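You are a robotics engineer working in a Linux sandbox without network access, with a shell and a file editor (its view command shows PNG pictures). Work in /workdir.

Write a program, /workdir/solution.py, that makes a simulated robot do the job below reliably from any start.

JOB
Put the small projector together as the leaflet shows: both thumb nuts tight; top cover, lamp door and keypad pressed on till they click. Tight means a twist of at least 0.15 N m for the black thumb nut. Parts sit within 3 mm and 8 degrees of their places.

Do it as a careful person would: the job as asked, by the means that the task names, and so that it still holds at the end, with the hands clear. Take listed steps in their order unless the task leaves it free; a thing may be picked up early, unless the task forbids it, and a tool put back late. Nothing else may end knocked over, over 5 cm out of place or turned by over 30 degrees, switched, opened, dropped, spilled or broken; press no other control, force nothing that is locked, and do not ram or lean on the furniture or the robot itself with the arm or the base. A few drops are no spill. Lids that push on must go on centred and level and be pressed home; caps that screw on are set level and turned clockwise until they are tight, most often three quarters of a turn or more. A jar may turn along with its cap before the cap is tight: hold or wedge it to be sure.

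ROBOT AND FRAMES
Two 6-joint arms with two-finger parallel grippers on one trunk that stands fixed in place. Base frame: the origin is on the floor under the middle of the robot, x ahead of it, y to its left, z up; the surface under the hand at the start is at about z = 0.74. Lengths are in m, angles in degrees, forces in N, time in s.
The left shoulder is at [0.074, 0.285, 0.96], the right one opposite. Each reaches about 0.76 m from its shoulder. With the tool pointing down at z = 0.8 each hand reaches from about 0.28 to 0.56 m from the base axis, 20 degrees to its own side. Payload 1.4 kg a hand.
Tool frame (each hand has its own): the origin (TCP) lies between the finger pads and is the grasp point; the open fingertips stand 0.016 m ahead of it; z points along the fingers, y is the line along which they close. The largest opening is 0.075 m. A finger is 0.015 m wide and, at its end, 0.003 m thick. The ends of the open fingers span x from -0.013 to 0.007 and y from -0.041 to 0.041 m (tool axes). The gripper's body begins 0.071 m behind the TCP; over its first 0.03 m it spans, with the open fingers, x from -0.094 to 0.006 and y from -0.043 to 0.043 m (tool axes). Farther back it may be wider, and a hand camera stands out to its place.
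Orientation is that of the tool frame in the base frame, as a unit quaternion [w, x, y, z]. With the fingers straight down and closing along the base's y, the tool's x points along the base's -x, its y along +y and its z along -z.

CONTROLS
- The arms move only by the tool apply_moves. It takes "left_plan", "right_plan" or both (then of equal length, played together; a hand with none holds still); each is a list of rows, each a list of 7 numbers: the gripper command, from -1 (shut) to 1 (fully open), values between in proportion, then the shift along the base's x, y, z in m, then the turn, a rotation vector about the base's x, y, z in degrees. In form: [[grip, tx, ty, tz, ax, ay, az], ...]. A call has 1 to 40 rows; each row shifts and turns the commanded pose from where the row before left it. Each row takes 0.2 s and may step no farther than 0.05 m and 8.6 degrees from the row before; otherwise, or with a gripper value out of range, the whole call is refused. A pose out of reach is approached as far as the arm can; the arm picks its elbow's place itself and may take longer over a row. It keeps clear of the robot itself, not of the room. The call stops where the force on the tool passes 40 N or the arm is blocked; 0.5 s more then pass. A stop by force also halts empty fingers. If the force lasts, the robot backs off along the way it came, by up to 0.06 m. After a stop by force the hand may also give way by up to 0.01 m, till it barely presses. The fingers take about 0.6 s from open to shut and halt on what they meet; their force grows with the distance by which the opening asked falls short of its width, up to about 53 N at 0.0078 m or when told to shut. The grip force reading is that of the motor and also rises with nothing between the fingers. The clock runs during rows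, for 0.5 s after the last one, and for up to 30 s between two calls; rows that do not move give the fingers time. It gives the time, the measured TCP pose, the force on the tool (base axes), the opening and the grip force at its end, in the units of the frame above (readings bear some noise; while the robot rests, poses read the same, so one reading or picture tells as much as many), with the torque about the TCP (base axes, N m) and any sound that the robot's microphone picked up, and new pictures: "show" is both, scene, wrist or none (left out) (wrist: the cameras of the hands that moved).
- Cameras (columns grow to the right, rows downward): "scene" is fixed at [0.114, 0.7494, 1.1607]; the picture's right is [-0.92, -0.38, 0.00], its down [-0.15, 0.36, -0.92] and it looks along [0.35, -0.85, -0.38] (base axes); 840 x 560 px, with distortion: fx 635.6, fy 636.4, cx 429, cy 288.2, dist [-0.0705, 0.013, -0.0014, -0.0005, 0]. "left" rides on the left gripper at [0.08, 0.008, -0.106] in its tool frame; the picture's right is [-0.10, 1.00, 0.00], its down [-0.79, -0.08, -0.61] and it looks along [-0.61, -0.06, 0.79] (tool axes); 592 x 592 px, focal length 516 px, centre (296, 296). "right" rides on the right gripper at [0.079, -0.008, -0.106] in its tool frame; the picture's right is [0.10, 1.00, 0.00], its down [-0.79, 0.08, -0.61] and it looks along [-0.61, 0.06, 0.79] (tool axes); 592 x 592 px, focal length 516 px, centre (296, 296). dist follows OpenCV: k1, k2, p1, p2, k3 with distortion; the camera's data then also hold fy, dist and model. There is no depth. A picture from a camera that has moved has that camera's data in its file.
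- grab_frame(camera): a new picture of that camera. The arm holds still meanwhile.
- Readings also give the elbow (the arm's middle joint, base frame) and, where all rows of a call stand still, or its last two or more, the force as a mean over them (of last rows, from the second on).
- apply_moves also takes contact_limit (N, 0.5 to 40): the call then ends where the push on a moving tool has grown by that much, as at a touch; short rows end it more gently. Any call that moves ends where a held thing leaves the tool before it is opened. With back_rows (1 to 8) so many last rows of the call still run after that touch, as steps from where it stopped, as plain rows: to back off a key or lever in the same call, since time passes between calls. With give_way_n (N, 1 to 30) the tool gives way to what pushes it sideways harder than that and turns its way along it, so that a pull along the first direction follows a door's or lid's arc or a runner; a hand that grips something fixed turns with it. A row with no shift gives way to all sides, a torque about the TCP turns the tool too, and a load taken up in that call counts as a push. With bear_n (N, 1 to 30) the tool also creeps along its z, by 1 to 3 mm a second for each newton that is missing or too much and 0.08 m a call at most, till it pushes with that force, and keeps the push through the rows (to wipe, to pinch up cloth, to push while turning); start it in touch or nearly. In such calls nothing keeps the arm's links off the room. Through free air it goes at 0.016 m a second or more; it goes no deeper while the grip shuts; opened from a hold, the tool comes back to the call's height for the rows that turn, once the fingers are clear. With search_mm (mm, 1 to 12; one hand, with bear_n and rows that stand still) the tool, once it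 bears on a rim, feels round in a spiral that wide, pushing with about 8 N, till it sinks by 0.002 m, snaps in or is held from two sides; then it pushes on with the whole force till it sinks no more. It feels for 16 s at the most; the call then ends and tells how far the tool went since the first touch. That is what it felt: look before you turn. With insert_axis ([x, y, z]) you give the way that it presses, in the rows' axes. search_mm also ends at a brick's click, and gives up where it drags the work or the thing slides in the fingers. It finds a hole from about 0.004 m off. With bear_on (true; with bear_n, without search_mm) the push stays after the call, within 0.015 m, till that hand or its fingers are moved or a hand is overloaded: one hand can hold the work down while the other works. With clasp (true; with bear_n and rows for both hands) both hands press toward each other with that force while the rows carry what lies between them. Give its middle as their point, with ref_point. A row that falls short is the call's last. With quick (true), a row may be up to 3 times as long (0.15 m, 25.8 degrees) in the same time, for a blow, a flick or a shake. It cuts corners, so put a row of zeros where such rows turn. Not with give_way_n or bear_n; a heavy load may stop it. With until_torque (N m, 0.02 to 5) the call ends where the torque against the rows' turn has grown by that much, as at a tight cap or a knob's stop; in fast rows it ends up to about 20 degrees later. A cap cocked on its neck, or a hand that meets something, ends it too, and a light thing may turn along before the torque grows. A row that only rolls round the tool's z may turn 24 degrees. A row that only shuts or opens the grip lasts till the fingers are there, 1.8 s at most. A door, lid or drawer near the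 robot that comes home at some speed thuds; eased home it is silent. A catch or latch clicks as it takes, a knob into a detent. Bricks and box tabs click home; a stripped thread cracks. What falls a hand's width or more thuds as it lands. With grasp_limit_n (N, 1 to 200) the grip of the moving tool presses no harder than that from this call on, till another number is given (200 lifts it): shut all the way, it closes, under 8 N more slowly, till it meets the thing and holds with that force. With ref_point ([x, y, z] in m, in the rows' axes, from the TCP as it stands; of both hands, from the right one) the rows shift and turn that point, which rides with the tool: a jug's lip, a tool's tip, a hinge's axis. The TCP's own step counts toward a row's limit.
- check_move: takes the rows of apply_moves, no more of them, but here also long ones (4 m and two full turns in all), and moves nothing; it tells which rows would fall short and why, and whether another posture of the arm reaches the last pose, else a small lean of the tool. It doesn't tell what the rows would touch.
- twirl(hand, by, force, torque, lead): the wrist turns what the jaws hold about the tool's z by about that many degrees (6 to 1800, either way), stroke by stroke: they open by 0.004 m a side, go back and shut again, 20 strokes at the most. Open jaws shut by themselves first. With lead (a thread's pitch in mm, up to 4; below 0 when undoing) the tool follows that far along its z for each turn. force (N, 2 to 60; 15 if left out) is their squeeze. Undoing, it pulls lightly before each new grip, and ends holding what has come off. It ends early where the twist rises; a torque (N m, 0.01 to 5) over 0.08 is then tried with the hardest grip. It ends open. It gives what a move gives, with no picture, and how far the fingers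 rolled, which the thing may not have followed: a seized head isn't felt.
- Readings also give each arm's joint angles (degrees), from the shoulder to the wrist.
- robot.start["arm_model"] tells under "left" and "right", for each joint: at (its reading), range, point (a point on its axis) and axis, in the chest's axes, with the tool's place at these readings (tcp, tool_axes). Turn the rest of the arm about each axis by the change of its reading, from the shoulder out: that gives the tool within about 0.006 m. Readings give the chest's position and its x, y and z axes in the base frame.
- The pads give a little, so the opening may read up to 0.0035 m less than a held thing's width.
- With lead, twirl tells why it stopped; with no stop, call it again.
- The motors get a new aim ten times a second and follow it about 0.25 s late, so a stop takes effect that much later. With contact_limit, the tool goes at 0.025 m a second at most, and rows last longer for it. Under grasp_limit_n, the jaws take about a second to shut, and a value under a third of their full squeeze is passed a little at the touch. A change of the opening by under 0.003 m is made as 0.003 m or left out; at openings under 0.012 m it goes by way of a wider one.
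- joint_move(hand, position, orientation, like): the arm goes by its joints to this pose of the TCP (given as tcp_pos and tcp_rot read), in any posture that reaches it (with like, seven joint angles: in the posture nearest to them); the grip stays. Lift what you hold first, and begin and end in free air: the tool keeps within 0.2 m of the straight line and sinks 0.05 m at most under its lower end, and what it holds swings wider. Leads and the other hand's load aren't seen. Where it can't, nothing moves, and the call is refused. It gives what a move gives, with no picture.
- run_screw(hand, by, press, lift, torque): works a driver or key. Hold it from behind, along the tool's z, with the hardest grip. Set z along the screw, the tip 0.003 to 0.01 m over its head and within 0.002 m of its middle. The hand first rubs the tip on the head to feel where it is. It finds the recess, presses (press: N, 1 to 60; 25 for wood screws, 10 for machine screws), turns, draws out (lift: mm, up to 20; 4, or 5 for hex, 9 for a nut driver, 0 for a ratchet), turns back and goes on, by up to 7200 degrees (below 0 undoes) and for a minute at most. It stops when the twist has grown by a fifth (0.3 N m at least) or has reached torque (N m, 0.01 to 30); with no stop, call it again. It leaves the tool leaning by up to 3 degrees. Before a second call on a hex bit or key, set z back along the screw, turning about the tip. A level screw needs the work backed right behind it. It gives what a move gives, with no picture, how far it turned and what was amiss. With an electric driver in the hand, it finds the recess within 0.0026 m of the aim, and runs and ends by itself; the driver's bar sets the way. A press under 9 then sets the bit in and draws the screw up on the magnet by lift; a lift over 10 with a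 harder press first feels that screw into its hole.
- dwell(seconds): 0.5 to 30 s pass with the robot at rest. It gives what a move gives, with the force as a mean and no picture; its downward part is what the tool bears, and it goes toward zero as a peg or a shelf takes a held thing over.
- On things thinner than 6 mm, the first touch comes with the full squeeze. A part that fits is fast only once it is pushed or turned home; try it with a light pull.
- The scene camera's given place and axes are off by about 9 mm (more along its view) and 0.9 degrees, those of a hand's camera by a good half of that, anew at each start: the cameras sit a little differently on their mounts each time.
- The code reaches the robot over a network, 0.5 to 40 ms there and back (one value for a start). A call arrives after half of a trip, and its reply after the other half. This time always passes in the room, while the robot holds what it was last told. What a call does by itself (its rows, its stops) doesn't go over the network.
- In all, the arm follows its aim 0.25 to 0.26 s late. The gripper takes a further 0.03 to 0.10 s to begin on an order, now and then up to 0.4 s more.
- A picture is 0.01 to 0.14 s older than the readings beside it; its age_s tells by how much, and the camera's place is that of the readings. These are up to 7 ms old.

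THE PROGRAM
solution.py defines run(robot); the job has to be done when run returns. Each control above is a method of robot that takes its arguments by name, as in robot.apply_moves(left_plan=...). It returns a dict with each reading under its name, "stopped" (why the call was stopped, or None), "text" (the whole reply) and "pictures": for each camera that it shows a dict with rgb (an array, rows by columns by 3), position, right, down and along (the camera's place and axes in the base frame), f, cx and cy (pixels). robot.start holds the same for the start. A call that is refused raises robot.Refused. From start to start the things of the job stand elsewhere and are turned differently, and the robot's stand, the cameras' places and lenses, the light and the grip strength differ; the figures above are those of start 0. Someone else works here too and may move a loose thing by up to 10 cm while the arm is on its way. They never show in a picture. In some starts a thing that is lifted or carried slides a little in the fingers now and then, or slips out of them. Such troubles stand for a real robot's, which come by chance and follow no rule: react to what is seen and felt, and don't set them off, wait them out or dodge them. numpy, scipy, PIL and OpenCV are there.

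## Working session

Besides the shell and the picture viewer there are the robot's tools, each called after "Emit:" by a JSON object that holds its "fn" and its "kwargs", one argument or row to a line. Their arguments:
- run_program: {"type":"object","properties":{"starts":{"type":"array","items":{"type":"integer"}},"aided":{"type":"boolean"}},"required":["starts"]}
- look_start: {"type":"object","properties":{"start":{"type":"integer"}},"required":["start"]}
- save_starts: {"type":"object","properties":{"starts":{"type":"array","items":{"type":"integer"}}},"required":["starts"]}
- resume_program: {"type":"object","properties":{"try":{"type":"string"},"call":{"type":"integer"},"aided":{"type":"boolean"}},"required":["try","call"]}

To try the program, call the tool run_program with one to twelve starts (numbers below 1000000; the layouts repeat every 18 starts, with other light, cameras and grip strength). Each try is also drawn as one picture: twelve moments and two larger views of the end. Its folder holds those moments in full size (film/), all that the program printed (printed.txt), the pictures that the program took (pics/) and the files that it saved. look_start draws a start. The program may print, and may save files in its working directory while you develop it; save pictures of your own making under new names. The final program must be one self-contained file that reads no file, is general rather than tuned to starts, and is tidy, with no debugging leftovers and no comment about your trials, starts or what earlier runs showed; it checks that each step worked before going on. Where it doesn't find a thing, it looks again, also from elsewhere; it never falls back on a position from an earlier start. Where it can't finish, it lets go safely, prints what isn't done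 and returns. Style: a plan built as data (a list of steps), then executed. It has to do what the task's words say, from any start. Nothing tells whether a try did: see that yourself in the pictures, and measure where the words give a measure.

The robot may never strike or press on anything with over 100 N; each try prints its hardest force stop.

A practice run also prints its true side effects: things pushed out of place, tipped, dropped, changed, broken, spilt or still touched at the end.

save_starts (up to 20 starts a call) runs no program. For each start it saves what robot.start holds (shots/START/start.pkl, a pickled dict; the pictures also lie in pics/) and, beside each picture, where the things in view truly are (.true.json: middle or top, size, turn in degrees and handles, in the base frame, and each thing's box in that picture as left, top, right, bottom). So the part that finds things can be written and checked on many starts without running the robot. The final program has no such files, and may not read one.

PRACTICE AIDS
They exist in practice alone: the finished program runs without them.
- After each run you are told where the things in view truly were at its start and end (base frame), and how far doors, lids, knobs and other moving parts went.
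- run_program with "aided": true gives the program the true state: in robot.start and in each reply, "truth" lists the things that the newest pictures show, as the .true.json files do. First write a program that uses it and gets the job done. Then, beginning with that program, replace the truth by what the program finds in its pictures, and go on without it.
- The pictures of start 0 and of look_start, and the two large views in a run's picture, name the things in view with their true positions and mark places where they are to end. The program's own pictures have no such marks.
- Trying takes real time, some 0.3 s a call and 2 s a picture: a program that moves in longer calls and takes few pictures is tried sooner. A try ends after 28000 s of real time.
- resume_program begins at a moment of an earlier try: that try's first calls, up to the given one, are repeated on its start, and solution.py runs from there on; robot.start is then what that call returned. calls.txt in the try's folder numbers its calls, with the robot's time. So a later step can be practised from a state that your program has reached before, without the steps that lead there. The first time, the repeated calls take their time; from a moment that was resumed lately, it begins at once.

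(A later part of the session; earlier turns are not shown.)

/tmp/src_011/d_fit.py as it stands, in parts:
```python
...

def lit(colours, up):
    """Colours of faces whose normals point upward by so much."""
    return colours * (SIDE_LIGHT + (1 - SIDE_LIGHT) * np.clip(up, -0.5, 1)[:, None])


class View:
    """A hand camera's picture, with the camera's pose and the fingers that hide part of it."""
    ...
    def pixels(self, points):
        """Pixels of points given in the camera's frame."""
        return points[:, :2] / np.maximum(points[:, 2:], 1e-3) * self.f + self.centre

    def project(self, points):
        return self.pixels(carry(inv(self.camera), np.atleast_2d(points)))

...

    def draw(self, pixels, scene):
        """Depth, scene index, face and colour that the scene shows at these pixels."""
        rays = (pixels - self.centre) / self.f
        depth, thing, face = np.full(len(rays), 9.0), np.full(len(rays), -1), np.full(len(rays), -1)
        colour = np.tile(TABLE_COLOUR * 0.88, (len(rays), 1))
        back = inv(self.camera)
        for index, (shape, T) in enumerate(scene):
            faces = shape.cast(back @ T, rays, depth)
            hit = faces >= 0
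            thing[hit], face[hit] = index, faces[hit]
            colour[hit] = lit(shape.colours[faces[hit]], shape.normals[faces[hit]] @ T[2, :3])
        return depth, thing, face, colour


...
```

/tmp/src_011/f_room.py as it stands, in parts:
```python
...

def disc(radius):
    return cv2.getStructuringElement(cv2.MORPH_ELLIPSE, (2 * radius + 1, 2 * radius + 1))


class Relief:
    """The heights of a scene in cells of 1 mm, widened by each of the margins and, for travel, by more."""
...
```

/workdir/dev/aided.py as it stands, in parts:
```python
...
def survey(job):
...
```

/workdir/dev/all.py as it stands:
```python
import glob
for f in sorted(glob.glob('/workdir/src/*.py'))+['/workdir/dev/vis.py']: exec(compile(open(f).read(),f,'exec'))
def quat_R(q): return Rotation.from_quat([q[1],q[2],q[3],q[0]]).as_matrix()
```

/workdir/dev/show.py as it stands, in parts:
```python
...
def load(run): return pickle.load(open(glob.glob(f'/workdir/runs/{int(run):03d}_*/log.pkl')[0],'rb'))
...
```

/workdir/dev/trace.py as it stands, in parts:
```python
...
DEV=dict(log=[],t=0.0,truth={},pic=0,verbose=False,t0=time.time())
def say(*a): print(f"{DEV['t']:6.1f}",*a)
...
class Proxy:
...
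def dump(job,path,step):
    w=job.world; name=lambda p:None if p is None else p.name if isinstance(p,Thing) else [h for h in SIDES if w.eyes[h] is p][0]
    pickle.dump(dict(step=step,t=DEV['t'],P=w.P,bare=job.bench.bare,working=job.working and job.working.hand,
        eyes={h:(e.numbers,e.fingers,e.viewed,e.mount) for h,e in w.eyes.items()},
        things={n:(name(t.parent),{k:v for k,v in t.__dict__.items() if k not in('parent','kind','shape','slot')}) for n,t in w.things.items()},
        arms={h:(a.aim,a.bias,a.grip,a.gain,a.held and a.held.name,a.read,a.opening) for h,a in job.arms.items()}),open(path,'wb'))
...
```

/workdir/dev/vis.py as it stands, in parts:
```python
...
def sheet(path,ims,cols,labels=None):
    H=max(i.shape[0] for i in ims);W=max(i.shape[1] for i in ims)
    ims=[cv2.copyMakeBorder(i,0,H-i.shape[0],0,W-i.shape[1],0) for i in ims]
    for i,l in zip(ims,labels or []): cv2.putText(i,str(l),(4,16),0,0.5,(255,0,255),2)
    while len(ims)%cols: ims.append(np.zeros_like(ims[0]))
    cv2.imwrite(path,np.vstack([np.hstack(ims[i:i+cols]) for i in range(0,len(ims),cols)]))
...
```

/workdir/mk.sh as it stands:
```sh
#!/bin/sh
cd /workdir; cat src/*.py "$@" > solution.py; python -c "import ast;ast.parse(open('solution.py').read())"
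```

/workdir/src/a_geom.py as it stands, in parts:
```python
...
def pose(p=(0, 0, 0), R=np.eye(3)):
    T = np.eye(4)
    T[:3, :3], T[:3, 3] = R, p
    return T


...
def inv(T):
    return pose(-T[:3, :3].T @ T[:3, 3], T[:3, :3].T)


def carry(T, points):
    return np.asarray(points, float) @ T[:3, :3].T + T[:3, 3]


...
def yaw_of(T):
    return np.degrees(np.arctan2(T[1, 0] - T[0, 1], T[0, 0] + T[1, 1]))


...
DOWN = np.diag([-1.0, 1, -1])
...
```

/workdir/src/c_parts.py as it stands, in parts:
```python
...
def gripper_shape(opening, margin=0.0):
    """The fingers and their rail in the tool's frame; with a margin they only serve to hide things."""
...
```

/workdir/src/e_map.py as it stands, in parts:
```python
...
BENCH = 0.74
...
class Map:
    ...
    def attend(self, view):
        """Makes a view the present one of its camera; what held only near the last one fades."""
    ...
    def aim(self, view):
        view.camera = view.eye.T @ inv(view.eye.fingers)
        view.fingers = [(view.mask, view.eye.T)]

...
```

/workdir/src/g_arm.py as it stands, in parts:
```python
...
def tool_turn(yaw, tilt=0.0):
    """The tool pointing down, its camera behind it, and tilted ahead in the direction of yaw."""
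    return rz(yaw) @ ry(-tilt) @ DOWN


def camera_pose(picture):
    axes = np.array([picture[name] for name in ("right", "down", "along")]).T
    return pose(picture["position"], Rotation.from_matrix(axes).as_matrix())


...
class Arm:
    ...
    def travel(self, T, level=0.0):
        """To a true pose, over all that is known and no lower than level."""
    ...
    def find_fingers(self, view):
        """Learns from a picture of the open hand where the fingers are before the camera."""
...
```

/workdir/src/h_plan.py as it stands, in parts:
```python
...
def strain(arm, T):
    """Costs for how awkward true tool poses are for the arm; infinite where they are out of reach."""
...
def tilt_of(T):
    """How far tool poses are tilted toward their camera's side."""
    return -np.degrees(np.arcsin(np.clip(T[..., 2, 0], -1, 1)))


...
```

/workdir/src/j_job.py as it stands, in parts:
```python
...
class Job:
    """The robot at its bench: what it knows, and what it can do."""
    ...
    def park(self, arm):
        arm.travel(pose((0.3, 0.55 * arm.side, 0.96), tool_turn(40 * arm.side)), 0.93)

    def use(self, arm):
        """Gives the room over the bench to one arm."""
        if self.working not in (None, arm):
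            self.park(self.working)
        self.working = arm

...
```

View /workdir/v/s.jpg

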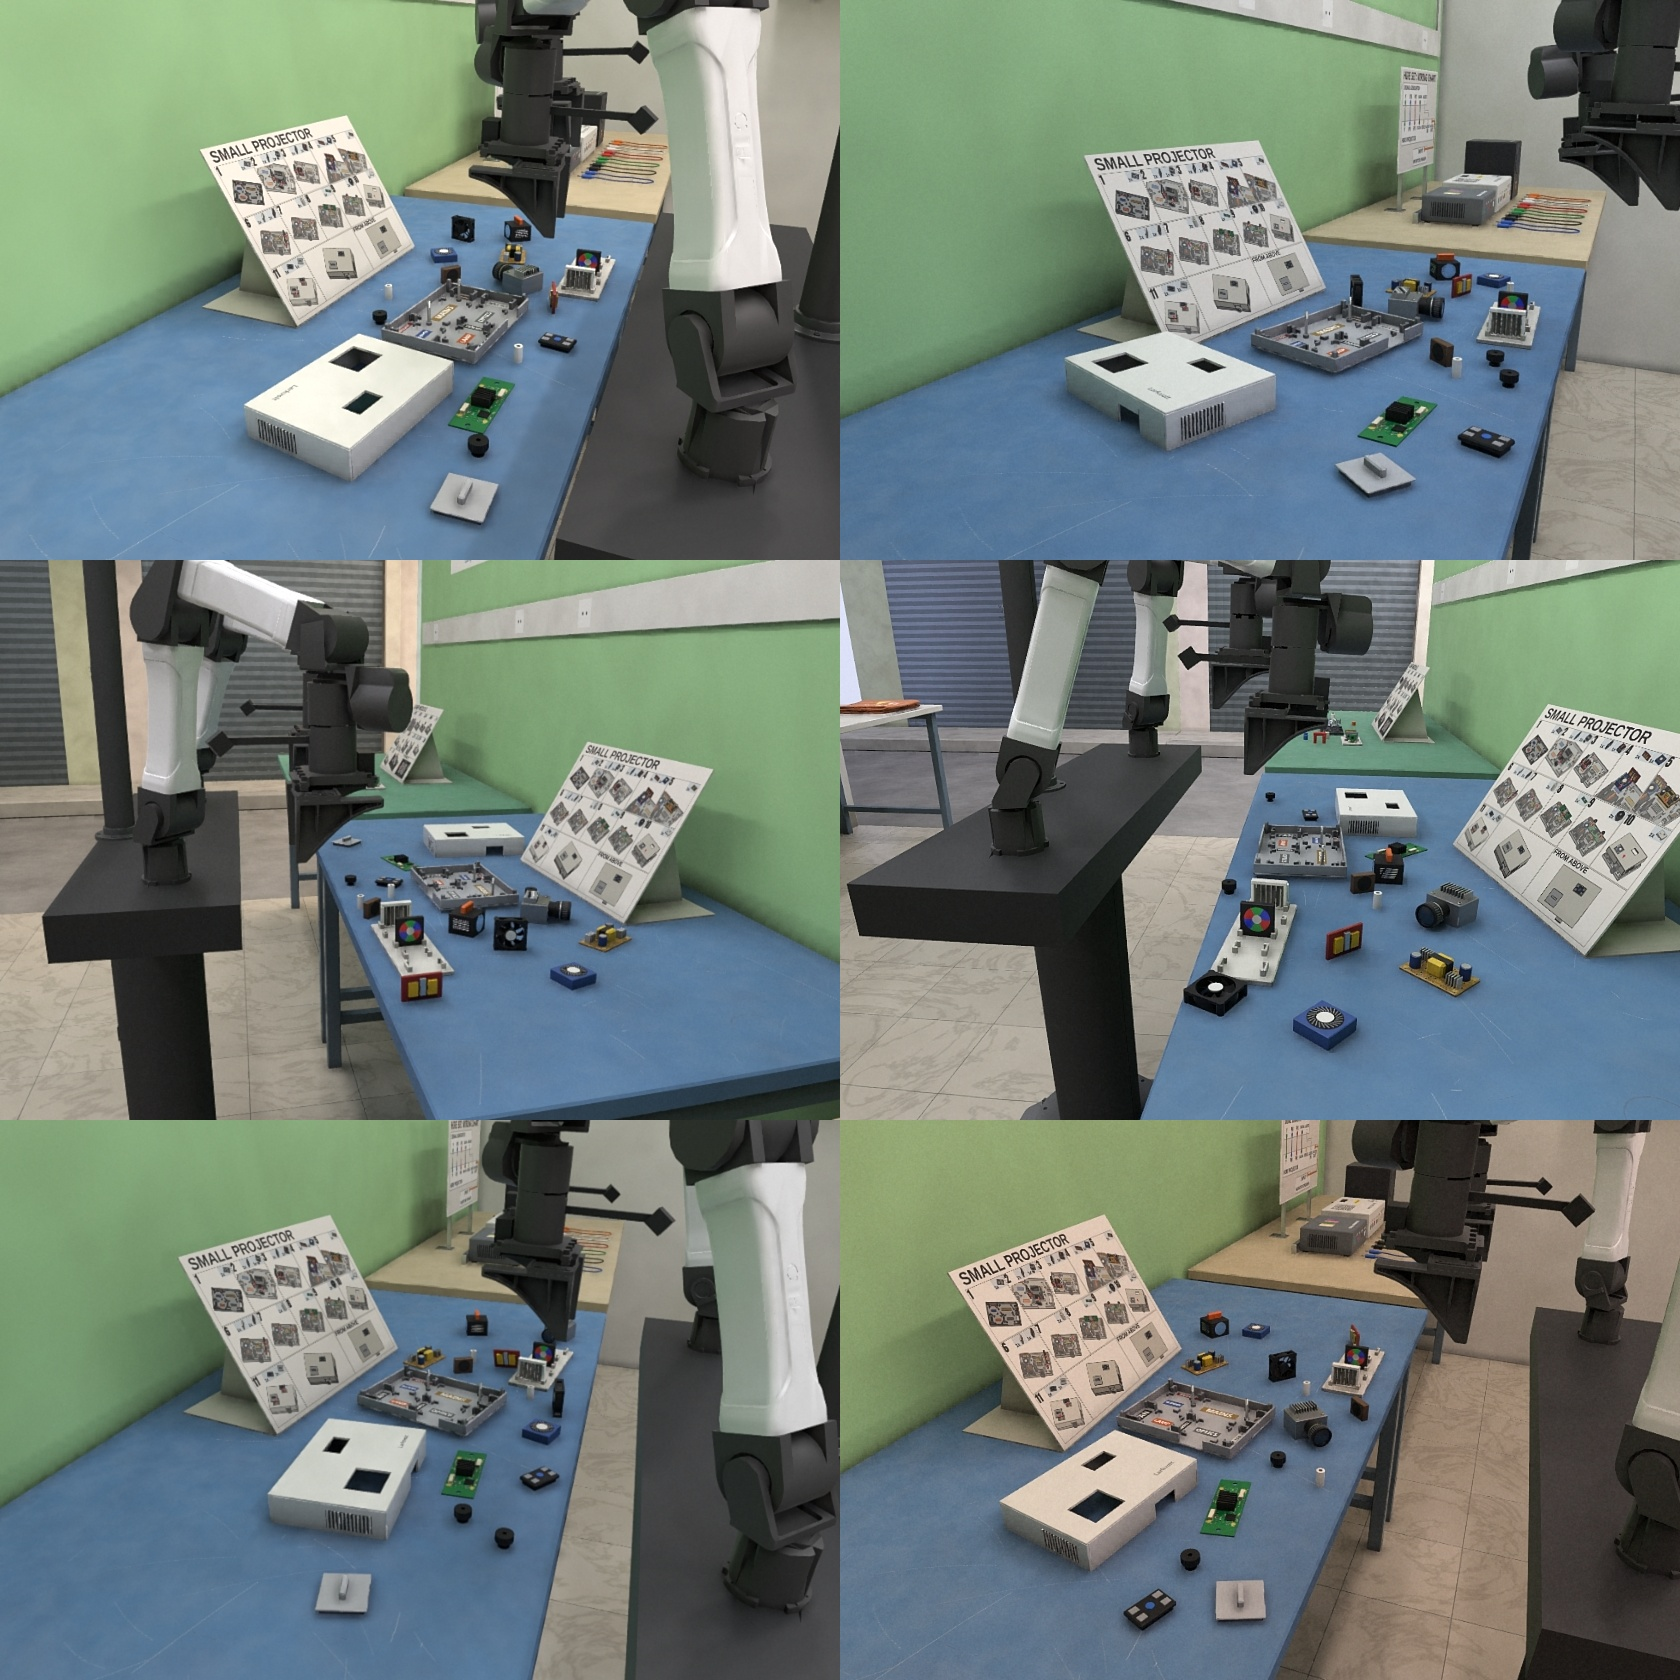

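```bash
cd /workdir
python - <<'P'
import re
p='/workdir/src/d_fit.py'; s=open(p).read()
s=s.replace('''    def draw(self, pixels, scene):''','''    def cover(self, scene, margin=0):
        """A mask of the pixels that a scene covers."""
        mask = np.zeros(self.size[::-1], np.uint8)
        for shape, T in scene:
            spots = np.clip(self.project(carry(T, shape.corners)), -4000, 4000).astype(np.int32)
            for corners in np.split(spots, shape.starts[1:]):
                cv2.fillConvexPoly(mask, cv2.convexHull(corners), 1)
        return cv2.dilate(mask, disc(margin)) > 0

    @functools.cached_property
    def hidden(self):
        """The pixels that the hand takes up."""
        mask = self.cover(self.fingers, 6)
        mask[int(0.8 * len(mask)):] = True
        return mask

    def draw(self, pixels, scene):''')
s=s.replace('''def lit(colours, up):''','''def disc(radius):
    return cv2.getStructuringElement(cv2.MORPH_ELLIPSE, (2 * radius + 1, 2 * radius + 1))


def lit(colours, up):''')
open(p,'w').write(s)
p='/workdir/src/f_room.py'; s=open(p).read()
s=s.replace('''def disc(radius):
    return cv2.getStructuringElement(cv2.MORPH_ELLIPSE, (2 * radius + 1, 2 * radius + 1))


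''','')
open(p,'w').write(s)
p='/workdir/src/h_plan.py'; s=open(p).read()
s+='''

def lookouts(arm, view, places):
    """Tool poses high over the bench, their costs, and how well each shows each of these places."""
    poses = np.array([pose((x, y, z), tool_turn(np.degrees(np.arctan2(y - 0.3 * arm.side, x - 0.06)) + by, tilt))
                      for x in np.arange(0.28, 0.57, 0.07) for y in np.arange(-0.15, 0.56, 0.07) * arm.side
                      for z in (0.92, 1.0) for by in range(-90, 91, 30) for tilt in (-20, -5, 10)])
    costs = strain(arm, poses)
    poses, costs = poses[costs < 2.5], costs[costs < 2.5]
    blind = cv2.dilate(np.pad(view.hidden, 1, constant_values=1).astype(np.uint8), disc(22))[1:-1, 1:-1]
    shown = []
    for camera in poses @ inv(arm.eye.fingers):
        column, row = np.clip(view.pixels(carry(inv(camera), places)), 0, np.array(view.size) - 1).astype(int).T
        sight = places - camera[:3, 3]
        distance = np.linalg.norm(sight, axis=1)
        shown.append((1 - blind[row, column]) * np.clip((0.62 - distance) / 0.2, 0, 1)
                     * np.clip((-sight[:, 2] / distance - 0.5) / 0.25, 0, 1))
    return poses, costs, np.array(shown, np.float32)
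'''
open(p,'w').write(s)
P
cat > dev/e14.py <<'E'
PLACES=np.array([(x,y,BENCH+.01) for x in np.arange(.21,.79,.03) for y in np.arange(-.63,.64,.03)])
def run(robot):
    robot=Proxy(robot); job=Job(robot); log=[]
    def shot(a):
        r=robot._r.grab_frame(camera=a.hand); p=r['pictures'][a.hand]; DEV['truth']=r.get('truth')
        log.append(dict(hand=a.hand,pic={**p,'rgb':cv2.imencode('.jpg',np.asarray(p['rgb']),[1,97])[1]},opening=a.opening,read=a.read,truth=r.get('truth'),t=r.get('time_s')))
        v=View(p,np.eye(4)); v.eye,v.read=a.eye,camera_pose(p)@inv(a.eye.mount); v.mask=gripper_shape(a.opening,.8); job.world.attend(v); return v
    try:
        L={}
        for a in job.arms.values(): job.park(a)
        for a in job.arms.values():
            v=shot(a); s,a.eye.fingers=a.find_fingers(v); job.world.aim(v); L[a]=lookouts(a,v,PLACES); say(a.hand,s,len(L[a][0]))
        w=np.ones(len(PLACES))
        for a in job.arms.values():
            poses,costs,shown=L[a]; mine=np.clip(.6+PLACES[:,1]*a.side/.3,0,1); job.use(a)
            for k in range(6):
                far=np.linalg.norm(poses[:,:3,3]-a.T[:3,3],axis=1)+np.linalg.norm(poses[:,:3,0]-a.T[:3,0],axis=1)*.2
                gain=shown@(w*mine); i=np.argmax(gain/(1+.1*costs+.6*far)); w=w*(1-.8*shown[i])
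                a.travel(poses[i],.92); shot(a); say(a.hand,poses[i][:3,3]*1000,round(yaw_of(poses[i]@DOWN)),round(tilt_of(poses[i])),'%.0f'%gain[i],(w>.5).sum())
    except Exception: traceback.print_exc(file=__import__('sys').stdout)
    finally:
        st=robot.start; pickle.dump(dict(log=log,mounts={h:e.mount for h,e in job.world.eyes.items()}),open('survey.pkl','wb')); print('real %.0f'%(time.time()-DEV['t0']),time.process_time())
E
./mk.sh dev/trace.py dev/e14.py
```

```text
(no output)
```

Emit:
{"fn": "run_program", "kwargs": {
  "starts": [0,6],
  "aided": true
}}

```text
start 0: the program ran to its end; ended at 10 s after 6 calls; force stops 0; side effects: none; picture: runs/019_start0/film.png
truly, at the start (base frame, m): projector bottom case middle [0.421, -0.072, 0.764], turned -96.0 degrees; optical unit middle [0.386, -0.263, 0.761], turned 63.0 degrees; colour wheel cassette middle [0.275, -0.355, 0.771], turned 0.0 degrees; lamp cartridge middle [0.458, -0.535, 0.764], turned 36.0 degrees; exhaust fan middle [0.565, -0.481, 0.765], turned -16.0 degrees; lamp blower middle [0.558, -0.351, 0.748], turned 33.0 degrees; ballast card middle [0.303, -0.2, 0.758], turned -75.0 degrees; mains board middle [0.432, -0.411, 0.752], turned 102.0 degrees; small loudspeaker middle [0.499, -0.239, 0.755], turned 51.0 degrees; pleated filter middle [0.275, -0.271, 0.769], turned 0.0 degrees; video board middle [0.316, 0.122, 0.748], turned -92.0 degrees; board spacer middle [0.57, -0.13, 0.752], turned -97.0 degrees; board spacer middle [0.307, -0.001, 0.752], turned -175.0 degrees; black thumb nut middle [0.539, -0.036, 0.749], turned -8.0 degrees; black thumb nut middle [0.29, 0.217, 0.749], turned -119.0 degrees; projector top cover middle [0.451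, 0.198, 0.761], turned 81.0 degrees
truly, at the end (base frame, m): projector bottom case middle [0.421, -0.072, 0.764], turned -96.0 degrees; optical unit middle [0.386, -0.263, 0.761], turned 63.0 degrees; colour wheel cassette middle [0.275, -0.355, 0.771], turned 0.0 degrees; lamp cartridge middle [0.458, -0.535, 0.764], turned 36.0 degrees; exhaust fan middle [0.565, -0.481, 0.765], turned -16.0 degrees; lamp blower middle [0.558, -0.351, 0.748], turned 33.0 degrees; ballast card middle [0.303, -0.2, 0.758], turned -75.0 degrees; mains board middle [0.432, -0.411, 0.752], turned 102.0 degrees; small loudspeaker middle [0.499, -0.239, 0.755], turned 51.0 degrees; pleated filter middle [0.275, -0.271, 0.769], turned 0.0 degrees; video board middle [0.316, 0.122, 0.748], turned -92.0 degrees; board spacer middle [0.57, -0.13, 0.752], turned -97.0 degrees; board spacer middle [0.307, -0.001, 0.752], turned -175.0 degrees; black thumb nut middle [0.539, -0.036, 0.749], turned -8.0 degrees; black thumb nut middle [0.29, 0.217, 0.749], turned -119.0 degrees; projector top cover middle [0.451, 0.198, 0.761], turned 81.0 degrees
   7.3 left 0.8247301059223097 706
   7.3 right 0.7902413993352547 576
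Traceback (most recent call last):
  File "solution.py", line 1895, in run
    a.travel(poses[i],.92); shot(a); say(a.hand,poses[i][:3,3]*1000,round(yaw_of(poses[i]@DOWN)),round(tilt_of(poses[i])),'%.0f'%gain[i],(w>.5).sum())
                                                                                 ~~~~~~~~^~~~~
ValueError: matmul: Input operand 1 has a mismatch in its core dimension 0, with gufunc signature (n?,k),(k,m?)->(n?,m?) (size 3 is different from 4)
real 10 1.980831666

start 6: the program ran to its end; ended at 10 s after 6 calls; force stops 0; side effects: none; picture: runs/019_start6/film.png
truly, at the start (base frame, m): projector bottom case middle [0.411, 0.021, 0.764], turned -90.0 degrees; optical unit middle [0.613, -0.217, 0.761], turned -47.0 degrees; colour wheel cassette middle [0.361, -0.297, 0.771], turned -6.0 degrees; lamp cartridge middle [0.552, -0.07, 0.764], turned -3.0 degrees; exhaust fan middle [0.327, -0.431, 0.747], turned 153.0 degrees; lamp blower middle [0.444, -0.48, 0.748], turned -40.0 degrees; ballast card middle [0.471, -0.321, 0.758], turned 39.0 degrees; mains board middle [0.581, -0.364, 0.752], turned -46.0 degrees; small loudspeaker middle [0.508, -0.125, 0.755], turned 22.0 degrees; pleated filter middle [0.37, -0.214, 0.769], turned -6.0 degrees; video board middle [0.584, 0.053, 0.748], turned 41.0 degrees; board spacer middle [0.39, -0.163, 0.752], turned 84.0 degrees; board spacer middle [0.525, -0.182, 0.752], turned -168.0 degrees; black thumb nut middle [0.305, -0.149, 0.749], turned 44.0 degrees; black thumb nut middle [0.332, 0.383, 0.749], turned 39.0 degrees; projector top cover middle [0.558, 0.25, 0.761], turned -90.0 degrees
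truly, at the end (base frame, m): projector bottom case middle [0.411, 0.021, 0.764], turned -90.0 degrees; optical unit middle [0.613, -0.217, 0.761], turned -47.0 degrees; colour wheel cassette middle [0.361, -0.297, 0.771], turned -6.0 degrees; lamp cartridge middle [0.552, -0.07, 0.764], turned -3.0 degrees; exhaust fan middle [0.327, -0.431, 0.747], turned 153.0 degrees; lamp blower middle [0.444, -0.48, 0.748], turned -40.0 degrees; ballast card middle [0.471, -0.321, 0.758], turned 39.0 degrees; mains board middle [0.581, -0.364, 0.752], turned -46.0 degrees; small loudspeaker middle [0.508, -0.125, 0.755], turned 22.0 degrees; pleated filter middle [0.37, -0.214, 0.769], turned -6.0 degrees; video board middle [0.584, 0.053, 0.748], turned 41.0 degrees; board spacer middle [0.39, -0.163, 0.752], turned 84.0 degrees; board spacer middle [0.525, -0.182, 0.752], turned -168.0 degrees; black thumb nut middle [0.305, -0.149, 0.749], turned 44.0 degrees; black thumb nut middle [0.332, 0.383, 0.749], turned 39.0 degrees; projector top cover middle [0.558, 0.25, 0.761], turned -90.0 degrees
   6.8 left 0.7860468760189514 659
   6.8 right 0.7055923353075885 646
Traceback (most recent call last):
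  File "solution.py", line 1895, in run
    a.travel(poses[i],.92); shot(a); say(a.hand,poses[i][:3,3]*1000,round(yaw_of(poses[i]@DOWN)),round(tilt_of(poses[i])),'%.0f'%gain[i],(w>.5).sum())
                                                                                 ~~~~~~~~^~~~~
ValueError: matmul: Input operand 1 has a mismatch in its core dimension 0, with gufunc signature (n?,k),(k,m?)->(n?,m?) (size 3 is different from 4)
real 12 1.910081577
```

```bash
cd /workdir; ls runs/019*; ls runs/019_start0/pics | head -8
```

```text
runs/019_start0:
calls.txt
film
film.png
pics
printed.txt
solution.py
survey.pkl

runs/019_start6:
calls.txt
film
film.png
pics
printed.txt
solution.py
survey.pkl
000_left.json
000_left.png
000_right.json
000_right.png
000_scene.json
000_scene.png
004_left.json
004_left.png
```

```bash
cd /workdir; sed -i 's/,round(yaw_of(poses\[i\]@DOWN)),round(tilt_of(poses\[i\])),.%.0f.%gain\[i\],(w>.5).sum())/,(w>.5).sum()) if k==5 else None/' dev/e14.py; sed -i 's/; say(a.hand,s,len(L\[a\]\[0\]))//' dev/e14.py; tail -7 dev/e14.py | cut -c1-200; ./mk.sh dev/trace.py dev/e14.py
```

```text
            for k in range(6):
                far=np.linalg.norm(poses[:,:3,3]-a.T[:3,3],axis=1)+np.linalg.norm(poses[:,:3,0]-a.T[:3,0],axis=1)*.2
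                gain=shown@(w*mine); i=np.argmax(gain/(1+.1*costs+.6*far)); w=w*(1-.8*shown[i])
                a.travel(poses[i],.92); shot(a); say(a.hand,poses[i][:3,3]*1000,(w>.5).sum()) if k==5 else None
    except Exception: traceback.print_exc(file=__import__('sys').stdout)
    finally:
        st=robot.start; pickle.dump(dict(log=log,mounts={h:e.mount for h,e in job.world.eyes.items()}),open('survey.pkl','wb')); print('real %.0f'%(time.time()-DEV['t0']),time.process_time())
```

Emit:
{"fn": "run_program", "kwargs": {
  "starts": [1,3,6,8,9,13,14,16],
  "aided": true
}}

```text
start 1: the program ran to its end; ended at 48 s after 29 calls; force stops 0; side effects: none; picture: runs/020_start1/film.png
truly, at the start (base frame, m): projector bottom case middle [0.685, 0.088, 0.764], turned -107.0 degrees; optical unit middle [0.619, -0.088, 0.761], turned -85.0 degrees; colour wheel cassette middle [0.474, -0.106, 0.771], turned 3.0 degrees; lamp cartridge middle [0.64, -0.369, 0.764], turned 122.0 degrees; exhaust fan middle [0.727, -0.098, 0.765], turned 117.0 degrees; lamp blower middle [0.543, -0.357, 0.748], turned 70.0 degrees; ballast card middle [0.582, -0.25, 0.758], turned 68.0 degrees; mains board middle [0.668, -0.231, 0.752], turned -6.0 degrees; small loudspeaker middle [0.534, 0.1, 0.755], turned 141.0 degrees; pleated filter middle [0.47, -0.022, 0.769], turned 3.0 degrees; video board middle [0.533, 0.298, 0.748], turned -96.0 degrees; board spacer middle [0.505, 0.141, 0.752], turned 110.0 degrees; board spacer middle [0.502, -0.287, 0.752], turned -167.0 degrees; black thumb nut middle [0.467, 0.078, 0.749], turned -27.0 degrees; black thumb nut middle [0.439, 0.145, 0.749], turned -86.0 degrees; projector top cover middle [0.792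, 0.364, 0.761], turned 159.0 degrees
truly, at the end (base frame, m): projector bottom case middle [0.685, 0.088, 0.764], turned -107.0 degrees; optical unit middle [0.619, -0.088, 0.761], turned -85.0 degrees; colour wheel cassette middle [0.474, -0.106, 0.771], turned 3.0 degrees; lamp cartridge middle [0.64, -0.369, 0.764], turned 122.0 degrees; exhaust fan middle [0.727, -0.098, 0.765], turned 117.0 degrees; lamp blower middle [0.543, -0.357, 0.748], turned 70.0 degrees; ballast card middle [0.582, -0.25, 0.758], turned 68.0 degrees; mains board middle [0.668, -0.231, 0.752], turned -6.0 degrees; small loudspeaker middle [0.534, 0.1, 0.755], turned 141.0 degrees; pleated filter middle [0.47, -0.022, 0.769], turned 3.0 degrees; video board middle [0.533, 0.298, 0.748], turned -96.0 degrees; board spacer middle [0.505, 0.141, 0.752], turned 110.0 degrees; board spacer middle [0.502, -0.287, 0.752], turned -167.0 degrees; black thumb nut middle [0.467, 0.078, 0.749], turned -27.0 degrees; black thumb nut middle [0.439, 0.145, 0.749], turned -86.0 degrees; projector top cover middle [0.792, 0.364, 0.761], turned 159.0 degrees
  26.1 left [ 280.  550. 1000.] 549
  47.6 right [ 420. -410. 1000.] 265
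real 44 2.309253513

start 3: the program ran to its end; ended at 54 s after 30 calls; force stops 0; side effects: none; picture: runs/020_start3/film.png
truly, at the start (base frame, m): projector bottom case middle [0.575, -0.094, 0.764], turned -89.0 degrees; optical unit middle [0.674, -0.269, 0.761], turned 61.0 degrees; colour wheel cassette middle [0.411, -0.353, 0.771], turned 2.0 degrees; lamp cartridge middle [0.521, -0.295, 0.764], turned 138.0 degrees; exhaust fan middle [0.564, -0.382, 0.765], turned -15.0 degrees; lamp blower middle [0.609, -0.511, 0.748], turned 108.0 degrees; ballast card middle [0.388, -0.518, 0.758], turned 4.0 degrees; mains board middle [0.726, -0.388, 0.752], turned 30.0 degrees; small loudspeaker middle [0.382, -0.193, 0.755], turned -139.0 degrees; pleated filter middle [0.408, -0.269, 0.769], turned 2.0 degrees; video board middle [0.505, 0.127, 0.748], turned 105.0 degrees; board spacer middle [0.37, -0.148, 0.752], turned 113.0 degrees; board spacer middle [0.436, -0.097, 0.752], turned 178.0 degrees; black thumb nut middle [0.694, -0.154, 0.749], turned 49.0 degrees; black thumb nut middle [0.373, -0.008, 0.749], turned -68.0 degrees; projector top cover middle [0.7, 0.224, 0.761], turned -4.0 degrees
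truly, at the end (base frame, m): projector bottom case middle [0.575, -0.094, 0.764], turned -89.0 degrees; optical unit middle [0.674, -0.269, 0.761], turned 61.0 degrees; colour wheel cassette middle [0.411, -0.353, 0.771], turned 2.0 degrees; lamp cartridge middle [0.521, -0.295, 0.764], turned 138.0 degrees; exhaust fan middle [0.564, -0.382, 0.765], turned -15.0 degrees; lamp blower middle [0.609, -0.511, 0.748], turned 108.0 degrees; ballast card middle [0.388, -0.518, 0.758], turned 4.0 degrees; mains board middle [0.726, -0.388, 0.752], turned 30.0 degrees; small loudspeaker middle [0.382, -0.193, 0.755], turned -139.0 degrees; pleated filter middle [0.408, -0.269, 0.769], turned 2.0 degrees; video board middle [0.505, 0.127, 0.748], turned 105.0 degrees; board spacer middle [0.37, -0.148, 0.752], turned 113.0 degrees; board spacer middle [0.436, -0.097, 0.752], turned 178.0 degrees; black thumb nut middle [0.694, -0.154, 0.749], turned 49.0 degrees; black thumb nut middle [0.373, -0.008, 0.749], turned -68.0 degrees; projector top cover middle [0.7, 0.224, 0.761], turned -4.0 degrees
  33.2 left [ 350.  270. 1000.] 557
  54.3 right [ 350. -480. 1000.] 265
real 48 2.302409479

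start 6: the program ran to its end; ended at 54 s after 30 calls; force stops 0; side effects: none; picture: runs/020_start6/film.png
truly, at the start (base frame, m): projector bottom case middle [0.411, 0.021, 0.764], turned -90.0 degrees; optical unit middle [0.613, -0.217, 0.761], turned -47.0 degrees; colour wheel cassette middle [0.361, -0.297, 0.771], turned -6.0 degrees; lamp cartridge middle [0.552, -0.07, 0.764], turned -3.0 degrees; exhaust fan middle [0.327, -0.431, 0.747], turned 153.0 degrees; lamp blower middle [0.444, -0.48, 0.748], turned -40.0 degrees; ballast card middle [0.471, -0.321, 0.758], turned 39.0 degrees; mains board middle [0.581, -0.364, 0.752], turned -46.0 degrees; small loudspeaker middle [0.508, -0.125, 0.755], turned 22.0 degrees; pleated filter middle [0.37, -0.214, 0.769], turned -6.0 degrees; video board middle [0.584, 0.053, 0.748], turned 41.0 degrees; board spacer middle [0.39, -0.163, 0.752], turned 84.0 degrees; board spacer middle [0.525, -0.182, 0.752], turned -168.0 degrees; black thumb nut middle [0.305, -0.149, 0.749], turned 44.0 degrees; black thumb nut middle [0.332, 0.383, 0.749], turned 39.0 degrees; projector top cover middle [0.558, 0.25, 0.761], turned -90.0 degrees
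truly, at the end (base frame, m): projector bottom case middle [0.411, 0.021, 0.764], turned -90.0 degrees; optical unit middle [0.613, -0.217, 0.761], turned -47.0 degrees; colour wheel cassette middle [0.361, -0.297, 0.771], turned -6.0 degrees; lamp cartridge middle [0.552, -0.07, 0.764], turned -3.0 degrees; exhaust fan middle [0.327, -0.431, 0.747], turned 153.0 degrees; lamp blower middle [0.444, -0.48, 0.748], turned -40.0 degrees; ballast card middle [0.471, -0.321, 0.758], turned 39.0 degrees; mains board middle [0.581, -0.364, 0.752], turned -46.0 degrees; small loudspeaker middle [0.508, -0.125, 0.755], turned 22.0 degrees; pleated filter middle [0.37, -0.214, 0.769], turned -6.0 degrees; video board middle [0.584, 0.053, 0.748], turned 41.0 degrees; board spacer middle [0.39, -0.163, 0.752], turned 84.0 degrees; board spacer middle [0.525, -0.182, 0.752], turned -168.0 degrees; black thumb nut middle [0.305, -0.149, 0.749], turned 44.0 degrees; black thumb nut middle [0.332, 0.383, 0.749], turned 39.0 degrees; projector top cover middle [0.558, 0.25, 0.761], turned -90.0 degrees
  34.3 left [ 350.  200. 1000.] 561
  53.6 right [ 280. -410. 1000.] 280
real 40 2.187444842

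start 8: the program ran to its end; ended at 49 s after 29 calls; force stops 0; side effects: none; picture: runs/020_start8/film.png
truly, at the start (base frame, m): projector bottom case middle [0.545, -0.023, 0.764], turned -90.0 degrees; optical unit middle [0.549, -0.211, 0.761], turned -160.0 degrees; colour wheel cassette middle [0.423, -0.27, 0.771], turned -2.0 degrees; lamp cartridge middle [0.546, -0.327, 0.764], turned 177.0 degrees; exhaust fan middle [0.423, -0.228, 0.773], turned 32.0 degrees; lamp blower middle [0.659, -0.194, 0.748], turned 79.0 degrees; ballast card middle [0.703, -0.417, 0.758], turned 170.0 degrees; mains board middle [0.491, -0.483, 0.752], turned -108.0 degrees; small loudspeaker middle [0.425, -0.067, 0.755], turned 136.0 degrees; pleated filter middle [0.426, -0.186, 0.769], turned -2.0 degrees; video board middle [0.446, 0.198, 0.748], turned -104.0 degrees; board spacer middle [0.444, 0.066, 0.752], turned 23.0 degrees; board spacer middle [0.41, -0.023, 0.752], turned 108.0 degrees; black thumb nut middle [0.398, 0.058, 0.749], turned 105.0 degrees; black thumb nut middle [0.38, 0.234, 0.749], turned 172.0 degrees; projector top cover middle [0.598, 0.249, 0.761], turned -88.0 degrees
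truly, at the end (base frame, m): projector bottom case middle [0.545, -0.023, 0.764], turned -90.0 degrees; optical unit middle [0.549, -0.211, 0.761], turned -160.0 degrees; colour wheel cassette middle [0.423, -0.27, 0.771], turned -2.0 degrees; lamp cartridge middle [0.546, -0.327, 0.764], turned 177.0 degrees; exhaust fan middle [0.423, -0.228, 0.773], turned 32.0 degrees; lamp blower middle [0.659, -0.194, 0.748], turned 79.0 degrees; ballast card middle [0.703, -0.417, 0.758], turned 170.0 degrees; mains board middle [0.491, -0.483, 0.752], turned -108.0 degrees; small loudspeaker middle [0.425, -0.067, 0.755], turned 136.0 degrees; pleated filter middle [0.426, -0.186, 0.769], turned -2.0 degrees; video board middle [0.446, 0.198, 0.748], turned -104.0 degrees; board spacer middle [0.444, 0.066, 0.752], turned 23.0 degrees; board spacer middle [0.41, -0.023, 0.752], turned 108.0 degrees; black thumb nut middle [0.398, 0.058, 0.749], turned 105.0 degrees; black thumb nut middle [0.38, 0.234, 0.749], turned 172.0 degrees; projector top cover middle [0.598, 0.249, 0.761], turned -88.0 degrees
  30.9 left [ 420.  480. 1000.] 534
  49.5 right [ 420. -200. 1000.] 255
real 45 2.286961527

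start 9: the program ran to its end; ended at 55 s after 30 calls; force stops 0; side effects: none; picture: runs/020_start9/film.png
truly, at the start (base frame, m): projector bottom case middle [0.496, -0.174, 0.764], turned 166.0 degrees; optical unit middle [0.337, -0.586, 0.761], turned 162.0 degrees; colour wheel cassette middle [0.34, -0.403, 0.771], turned -7.0 degrees; lamp cartridge middle [0.514, -0.571, 0.764], turned -162.0 degrees; exhaust fan middle [0.29, -0.223, 0.765], turned 99.0 degrees; lamp blower middle [0.302, -0.126, 0.748], turned 162.0 degrees; ballast card middle [0.408, -0.38, 0.762], turned 165.0 degrees; mains board middle [0.572, -0.369, 0.752], turned 71.0 degrees; small loudspeaker middle [0.484, -0.336, 0.755], turned -151.0 degrees; pleated filter middle [0.351, -0.319, 0.769], turned -7.0 degrees; video board middle [0.388, 0.021, 0.748], turned -86.0 degrees; board spacer middle [0.341, -0.258, 0.752], turned 69.0 degrees; board spacer middle [0.479, -0.396, 0.752], turned -62.0 degrees; black thumb nut middle [0.363, 0.129, 0.749], turned 28.0 degrees; black thumb nut middle [0.304, 0.163, 0.749], turned 15.0 degrees; projector top cover middle [0.522, 0.099, 0.761], turned -85.0 degrees
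truly, at the end (base frame, m): projector bottom case middle [0.496, -0.174, 0.764], turned 166.0 degrees; optical unit middle [0.337, -0.586, 0.761], turned 162.0 degrees; colour wheel cassette middle [0.34, -0.403, 0.771], turned -7.0 degrees; lamp cartridge middle [0.514, -0.571, 0.764], turned -162.0 degrees; exhaust fan middle [0.29, -0.223, 0.765], turned 99.0 degrees; lamp blower middle [0.302, -0.126, 0.748], turned 162.0 degrees; ballast card middle [0.408, -0.38, 0.762], turned 165.0 degrees; mains board middle [0.572, -0.369, 0.752], turned 71.0 degrees; small loudspeaker middle [0.484, -0.336, 0.755], turned -151.0 degrees; pleated filter middle [0.351, -0.319, 0.769], turned -7.0 degrees; video board middle [0.388, 0.021, 0.748], turned -86.0 degrees; board spacer middle [0.341, -0.258, 0.752], turned 69.0 degrees; board spacer middle [0.479, -0.396, 0.752], turned -62.0 degrees; black thumb nut middle [0.363, 0.129, 0.749], turned 28.0 degrees; black thumb nut middle [0.304, 0.163, 0.749], turned 15.0 degrees; projector top cover middle [0.522, 0.099, 0.761], turned -85.0 degrees
  23.6 left [ 350.  200. 1000.] 546
  55.0 right [ 350. -270. 1000.] 275
real 39 2.234049345

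start 13: the program ran to its end; ended at 47 s after 29 calls; force stops 0; side effects: none; picture: runs/020_start13/film.png
truly, at the start (base frame, m): projector bottom case middle [0.589, -0.061, 0.764], turned 92.0 degrees; optical unit middle [0.537, -0.242, 0.761], turned -51.0 degrees; colour wheel cassette middle [0.401, -0.291, 0.771], turned 3.0 degrees; lamp cartridge middle [0.693, -0.372, 0.764], turned -6.0 degrees; exhaust fan middle [0.496, -0.365, 0.765], turned 144.0 degrees; lamp blower middle [0.413, -0.487, 0.748], turned 56.0 degrees; ballast card middle [0.581, -0.422, 0.758], turned -102.0 degrees; mains board middle [0.706, -0.242, 0.752], turned 81.0 degrees; small loudspeaker middle [0.452, 0.007, 0.755], turned -104.0 degrees; pleated filter middle [0.397, -0.207, 0.769], turned 3.0 degrees; video board middle [0.47, 0.134, 0.748], turned -72.0 degrees; board spacer middle [0.378, 0.232, 0.752], turned 161.0 degrees; board spacer middle [0.378, -0.041, 0.752], turned -90.0 degrees; black thumb nut middle [0.708, -0.043, 0.749], turned 71.0 degrees; black thumb nut middle [0.529, 0.348, 0.749], turned -129.0 degrees; projector top cover middle [0.631, 0.184, 0.761], turned -102.0 degrees
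truly, at the end (base frame, m): projector bottom case middle [0.589, -0.061, 0.764], turned 92.0 degrees; optical unit middle [0.537, -0.242, 0.761], turned -51.0 degrees; colour wheel cassette middle [0.401, -0.291, 0.771], turned 3.0 degrees; lamp cartridge middle [0.693, -0.372, 0.764], turned -6.0 degrees; exhaust fan middle [0.496, -0.365, 0.765], turned 144.0 degrees; lamp blower middle [0.413, -0.487, 0.748], turned 56.0 degrees; ballast card middle [0.581, -0.422, 0.758], turned -102.0 degrees; mains board middle [0.706, -0.242, 0.752], turned 81.0 degrees; small loudspeaker middle [0.452, 0.007, 0.755], turned -104.0 degrees; pleated filter middle [0.397, -0.207, 0.769], turned 3.0 degrees; video board middle [0.47, 0.134, 0.748], turned -72.0 degrees; board spacer middle [0.378, 0.232, 0.752], turned 161.0 degrees; board spacer middle [0.378, -0.041, 0.752], turned -90.0 degrees; black thumb nut middle [0.708, -0.043, 0.749], turned 71.0 degrees; black thumb nut middle [0.529, 0.348, 0.749], turned -129.0 degrees; projector top cover middle [0.631, 0.184, 0.761], turned -102.0 degrees
  22.6 left [ 280.  200. 1000.] 557
  47.0 right [ 350. -200. 1000.] 267
real 38 2.17078909

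start 14: the program ran to its end; ended at 46 s after 29 calls; force stops 0; side effects: none; picture: runs/020_start14/film.png
truly, at the start (base frame, m): projector bottom case middle [0.669, 0.039, 0.764], turned 173.0 degrees; optical unit middle [0.486, 0.009, 0.761], turned -137.0 degrees; colour wheel cassette middle [0.475, -0.255, 0.771], turned 0.0 degrees; lamp cartridge middle [0.808, -0.338, 0.764], turned 147.0 degrees; exhaust fan middle [0.596, -0.176, 0.765], turned 49.0 degrees; lamp blower middle [0.722, -0.367, 0.748], turned 175.0 degrees; ballast card middle [0.508, -0.389, 0.758], turned -62.0 degrees; mains board middle [0.755, -0.174, 0.752], turned -116.0 degrees; small loudspeaker middle [0.428, -0.083, 0.755], turned -42.0 degrees; pleated filter middle [0.475, -0.171, 0.769], turned 0.0 degrees; video board middle [0.535, 0.228, 0.748], turned -79.0 degrees; board spacer middle [0.535, -0.129, 0.752], turned -91.0 degrees; board spacer middle [0.434, 0.133, 0.752], turned -59.0 degrees; black thumb nut middle [0.505, 0.108, 0.749], turned -86.0 degrees; black thumb nut middle [0.529, 0.35, 0.749], turned -51.0 degrees; projector top cover middle [0.686, 0.284, 0.761], turned -101.0 degrees
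truly, at the end (base frame, m): projector bottom case middle [0.669, 0.039, 0.764], turned 173.0 degrees; optical unit middle [0.486, 0.009, 0.761], turned -137.0 degrees; colour wheel cassette middle [0.475, -0.255, 0.771], turned 0.0 degrees; lamp cartridge middle [0.808, -0.338, 0.764], turned 147.0 degrees; exhaust fan middle [0.596, -0.176, 0.765], turned 49.0 degrees; lamp blower middle [0.722, -0.367, 0.748], turned 175.0 degrees; mains board middle [0.755, -0.174, 0.752], turned -116.0 degrees; small loudspeaker middle [0.428, -0.083, 0.755], turned -42.0 degrees; pleated filter middle [0.475, -0.171, 0.769], turned 0.0 degrees; video board middle [0.535, 0.228, 0.748], turned -79.0 degrees; board spacer middle [0.535, -0.129, 0.752], turned -91.0 degrees; black thumb nut middle [0.529, 0.35, 0.749], turned -51.0 degrees; projector top cover middle [0.686, 0.284, 0.761], turned -101.0 degrees; lamp door middle [0.452, 0.385, 0.749], turned -67.0 degrees; keypad middle [0.536, 0.433, 0.746], turned -112.0 degrees; slotted module holder middle [0.475, -0.255, 0.748], turned -90.0 degrees
  24.2 left [ 420.  480. 1000.] 549
  45.9 right [ 490. -200.  920.] 266
real 37 2.196412863

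start 16: the program ran to its end; ended at 46 s after 29 calls; force stops 0; side effects: none; picture: runs/020_start16/film.png
truly, at the start (base frame, m): projector bottom case middle [0.584, -0.033, 0.764], turned -88.0 degrees; optical unit middle [0.565, -0.199, 0.761], turned 3.0 degrees; colour wheel cassette middle [0.468, -0.291, 0.771], turned 6.0 degrees; lamp cartridge middle [0.638, -0.402, 0.764], turned -92.0 degrees; exhaust fan middle [0.556, -0.296, 0.765], turned 117.0 degrees; lamp blower middle [0.572, -0.374, 0.748], turned 178.0 degrees; ballast card middle [0.507, -0.351, 0.766], turned -77.0 degrees; mains board middle [0.701, -0.275, 0.752], turned 96.0 degrees; small loudspeaker middle [0.37, -0.428, 0.755], turned -22.0 degrees; pleated filter middle [0.459, -0.208, 0.769], turned 6.0 degrees; video board middle [0.518, 0.182, 0.748], turned -103.0 degrees; board spacer middle [0.713, -0.07, 0.752], turned -151.0 degrees; board spacer middle [0.394, -0.2, 0.752], turned -56.0 degrees; black thumb nut middle [0.452, 0.019, 0.749], turned 33.0 degrees; black thumb nut middle [0.458, -0.129, 0.749], turned 178.0 degrees; projector top cover middle [0.704, 0.23, 0.761], turned -134.0 degrees
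truly, at the end (base frame, m): projector bottom case middle [0.584, -0.033, 0.764], turned -88.0 degrees; optical unit middle [0.565, -0.199, 0.761], turned 3.0 degrees; colour wheel cassette middle [0.468, -0.291, 0.771], turned 6.0 degrees; lamp cartridge middle [0.638, -0.402, 0.764], turned -92.0 degrees; exhaust fan middle [0.556, -0.296, 0.765], turned 117.0 degrees; lamp blower middle [0.572, -0.374, 0.748], turned 178.0 degrees; ballast card middle [0.507, -0.351, 0.766], turned -77.0 degrees; mains board middle [0.701, -0.275, 0.752], turned 96.0 degrees; small loudspeaker middle [0.37, -0.428, 0.755], turned -22.0 degrees; pleated filter middle [0.459, -0.208, 0.769], turned 6.0 degrees; video board middle [0.518, 0.182, 0.748], turned -103.0 degrees; board spacer middle [0.713, -0.07, 0.752], turned -151.0 degrees; board spacer middle [0.394, -0.2, 0.752], turned -56.0 degrees; black thumb nut middle [0.452, 0.019, 0.749], turned 33.0 degrees; black thumb nut middle [0.458, -0.129, 0.749], turned 178.0 degrees; projector top cover middle [0.704, 0.23, 0.761], turned -134.0 degrees
  22.3 left [ 280.  480. 1000.] 531
  46.2 right [ 420. -200. 1000.] 266
real 43 2.255882916
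```

```bash
cd /workdir; ls -la --time-style=full-iso runs/020*/survey.pkl | cut -c24-
```

```text
t 1247480 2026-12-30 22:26:41.633158054 +0000 runs/020_start1/survey.pkl
t 1559285 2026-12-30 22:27:13.749159408 +0000 runs/020_start13/survey.pkl
t 1699227 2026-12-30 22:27:10.785159283 +0000 runs/020_start14/survey.pkl
t 1754092 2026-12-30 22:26:47.466355973 +0000 runs/020_start16/survey.pkl
t 1714507 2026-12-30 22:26:51.694659677 +0000 runs/020_start3/survey.pkl
t 1513281 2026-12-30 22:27:14.885506115 +0000 runs/020_start6/survey.pkl
t 1719979 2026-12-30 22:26:49.013158365 +0000 runs/020_start8/survey.pkl
t 1603383 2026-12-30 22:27:14.771202743 +0000 runs/020_start9/survey.pkl
```

```bash
cd /workdir
cat > dev/sv.py <<'E'
exec(open('/workdir/dev/all.py').read()); exec(open('/workdir/dev/aid.py').read())
def survey_log(s):
    d=pickle.load(open(glob.glob(f'/workdir/runs/020_start{s}/survey.pkl')[0],'rb'))
    for l in d['log']: l['pic']['rgb']=cv2.imdecode(l['pic']['rgb'],1)
    return d
if __name__=='__main__' and len(sys.argv)>1 and sys.argv[0].endswith('sv.py'):
    d=survey_log(sys.argv[1]); sheet('/workdir/v/s.jpg',[cv2.resize(l['pic']['rgb'][::-1,::-1,::-1],(380,380),interpolation=cv2.INTER_AREA) for l in d['log']],5,list(range(14)))
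E
python dev/sv.py 14
```

```text
(no output)
```

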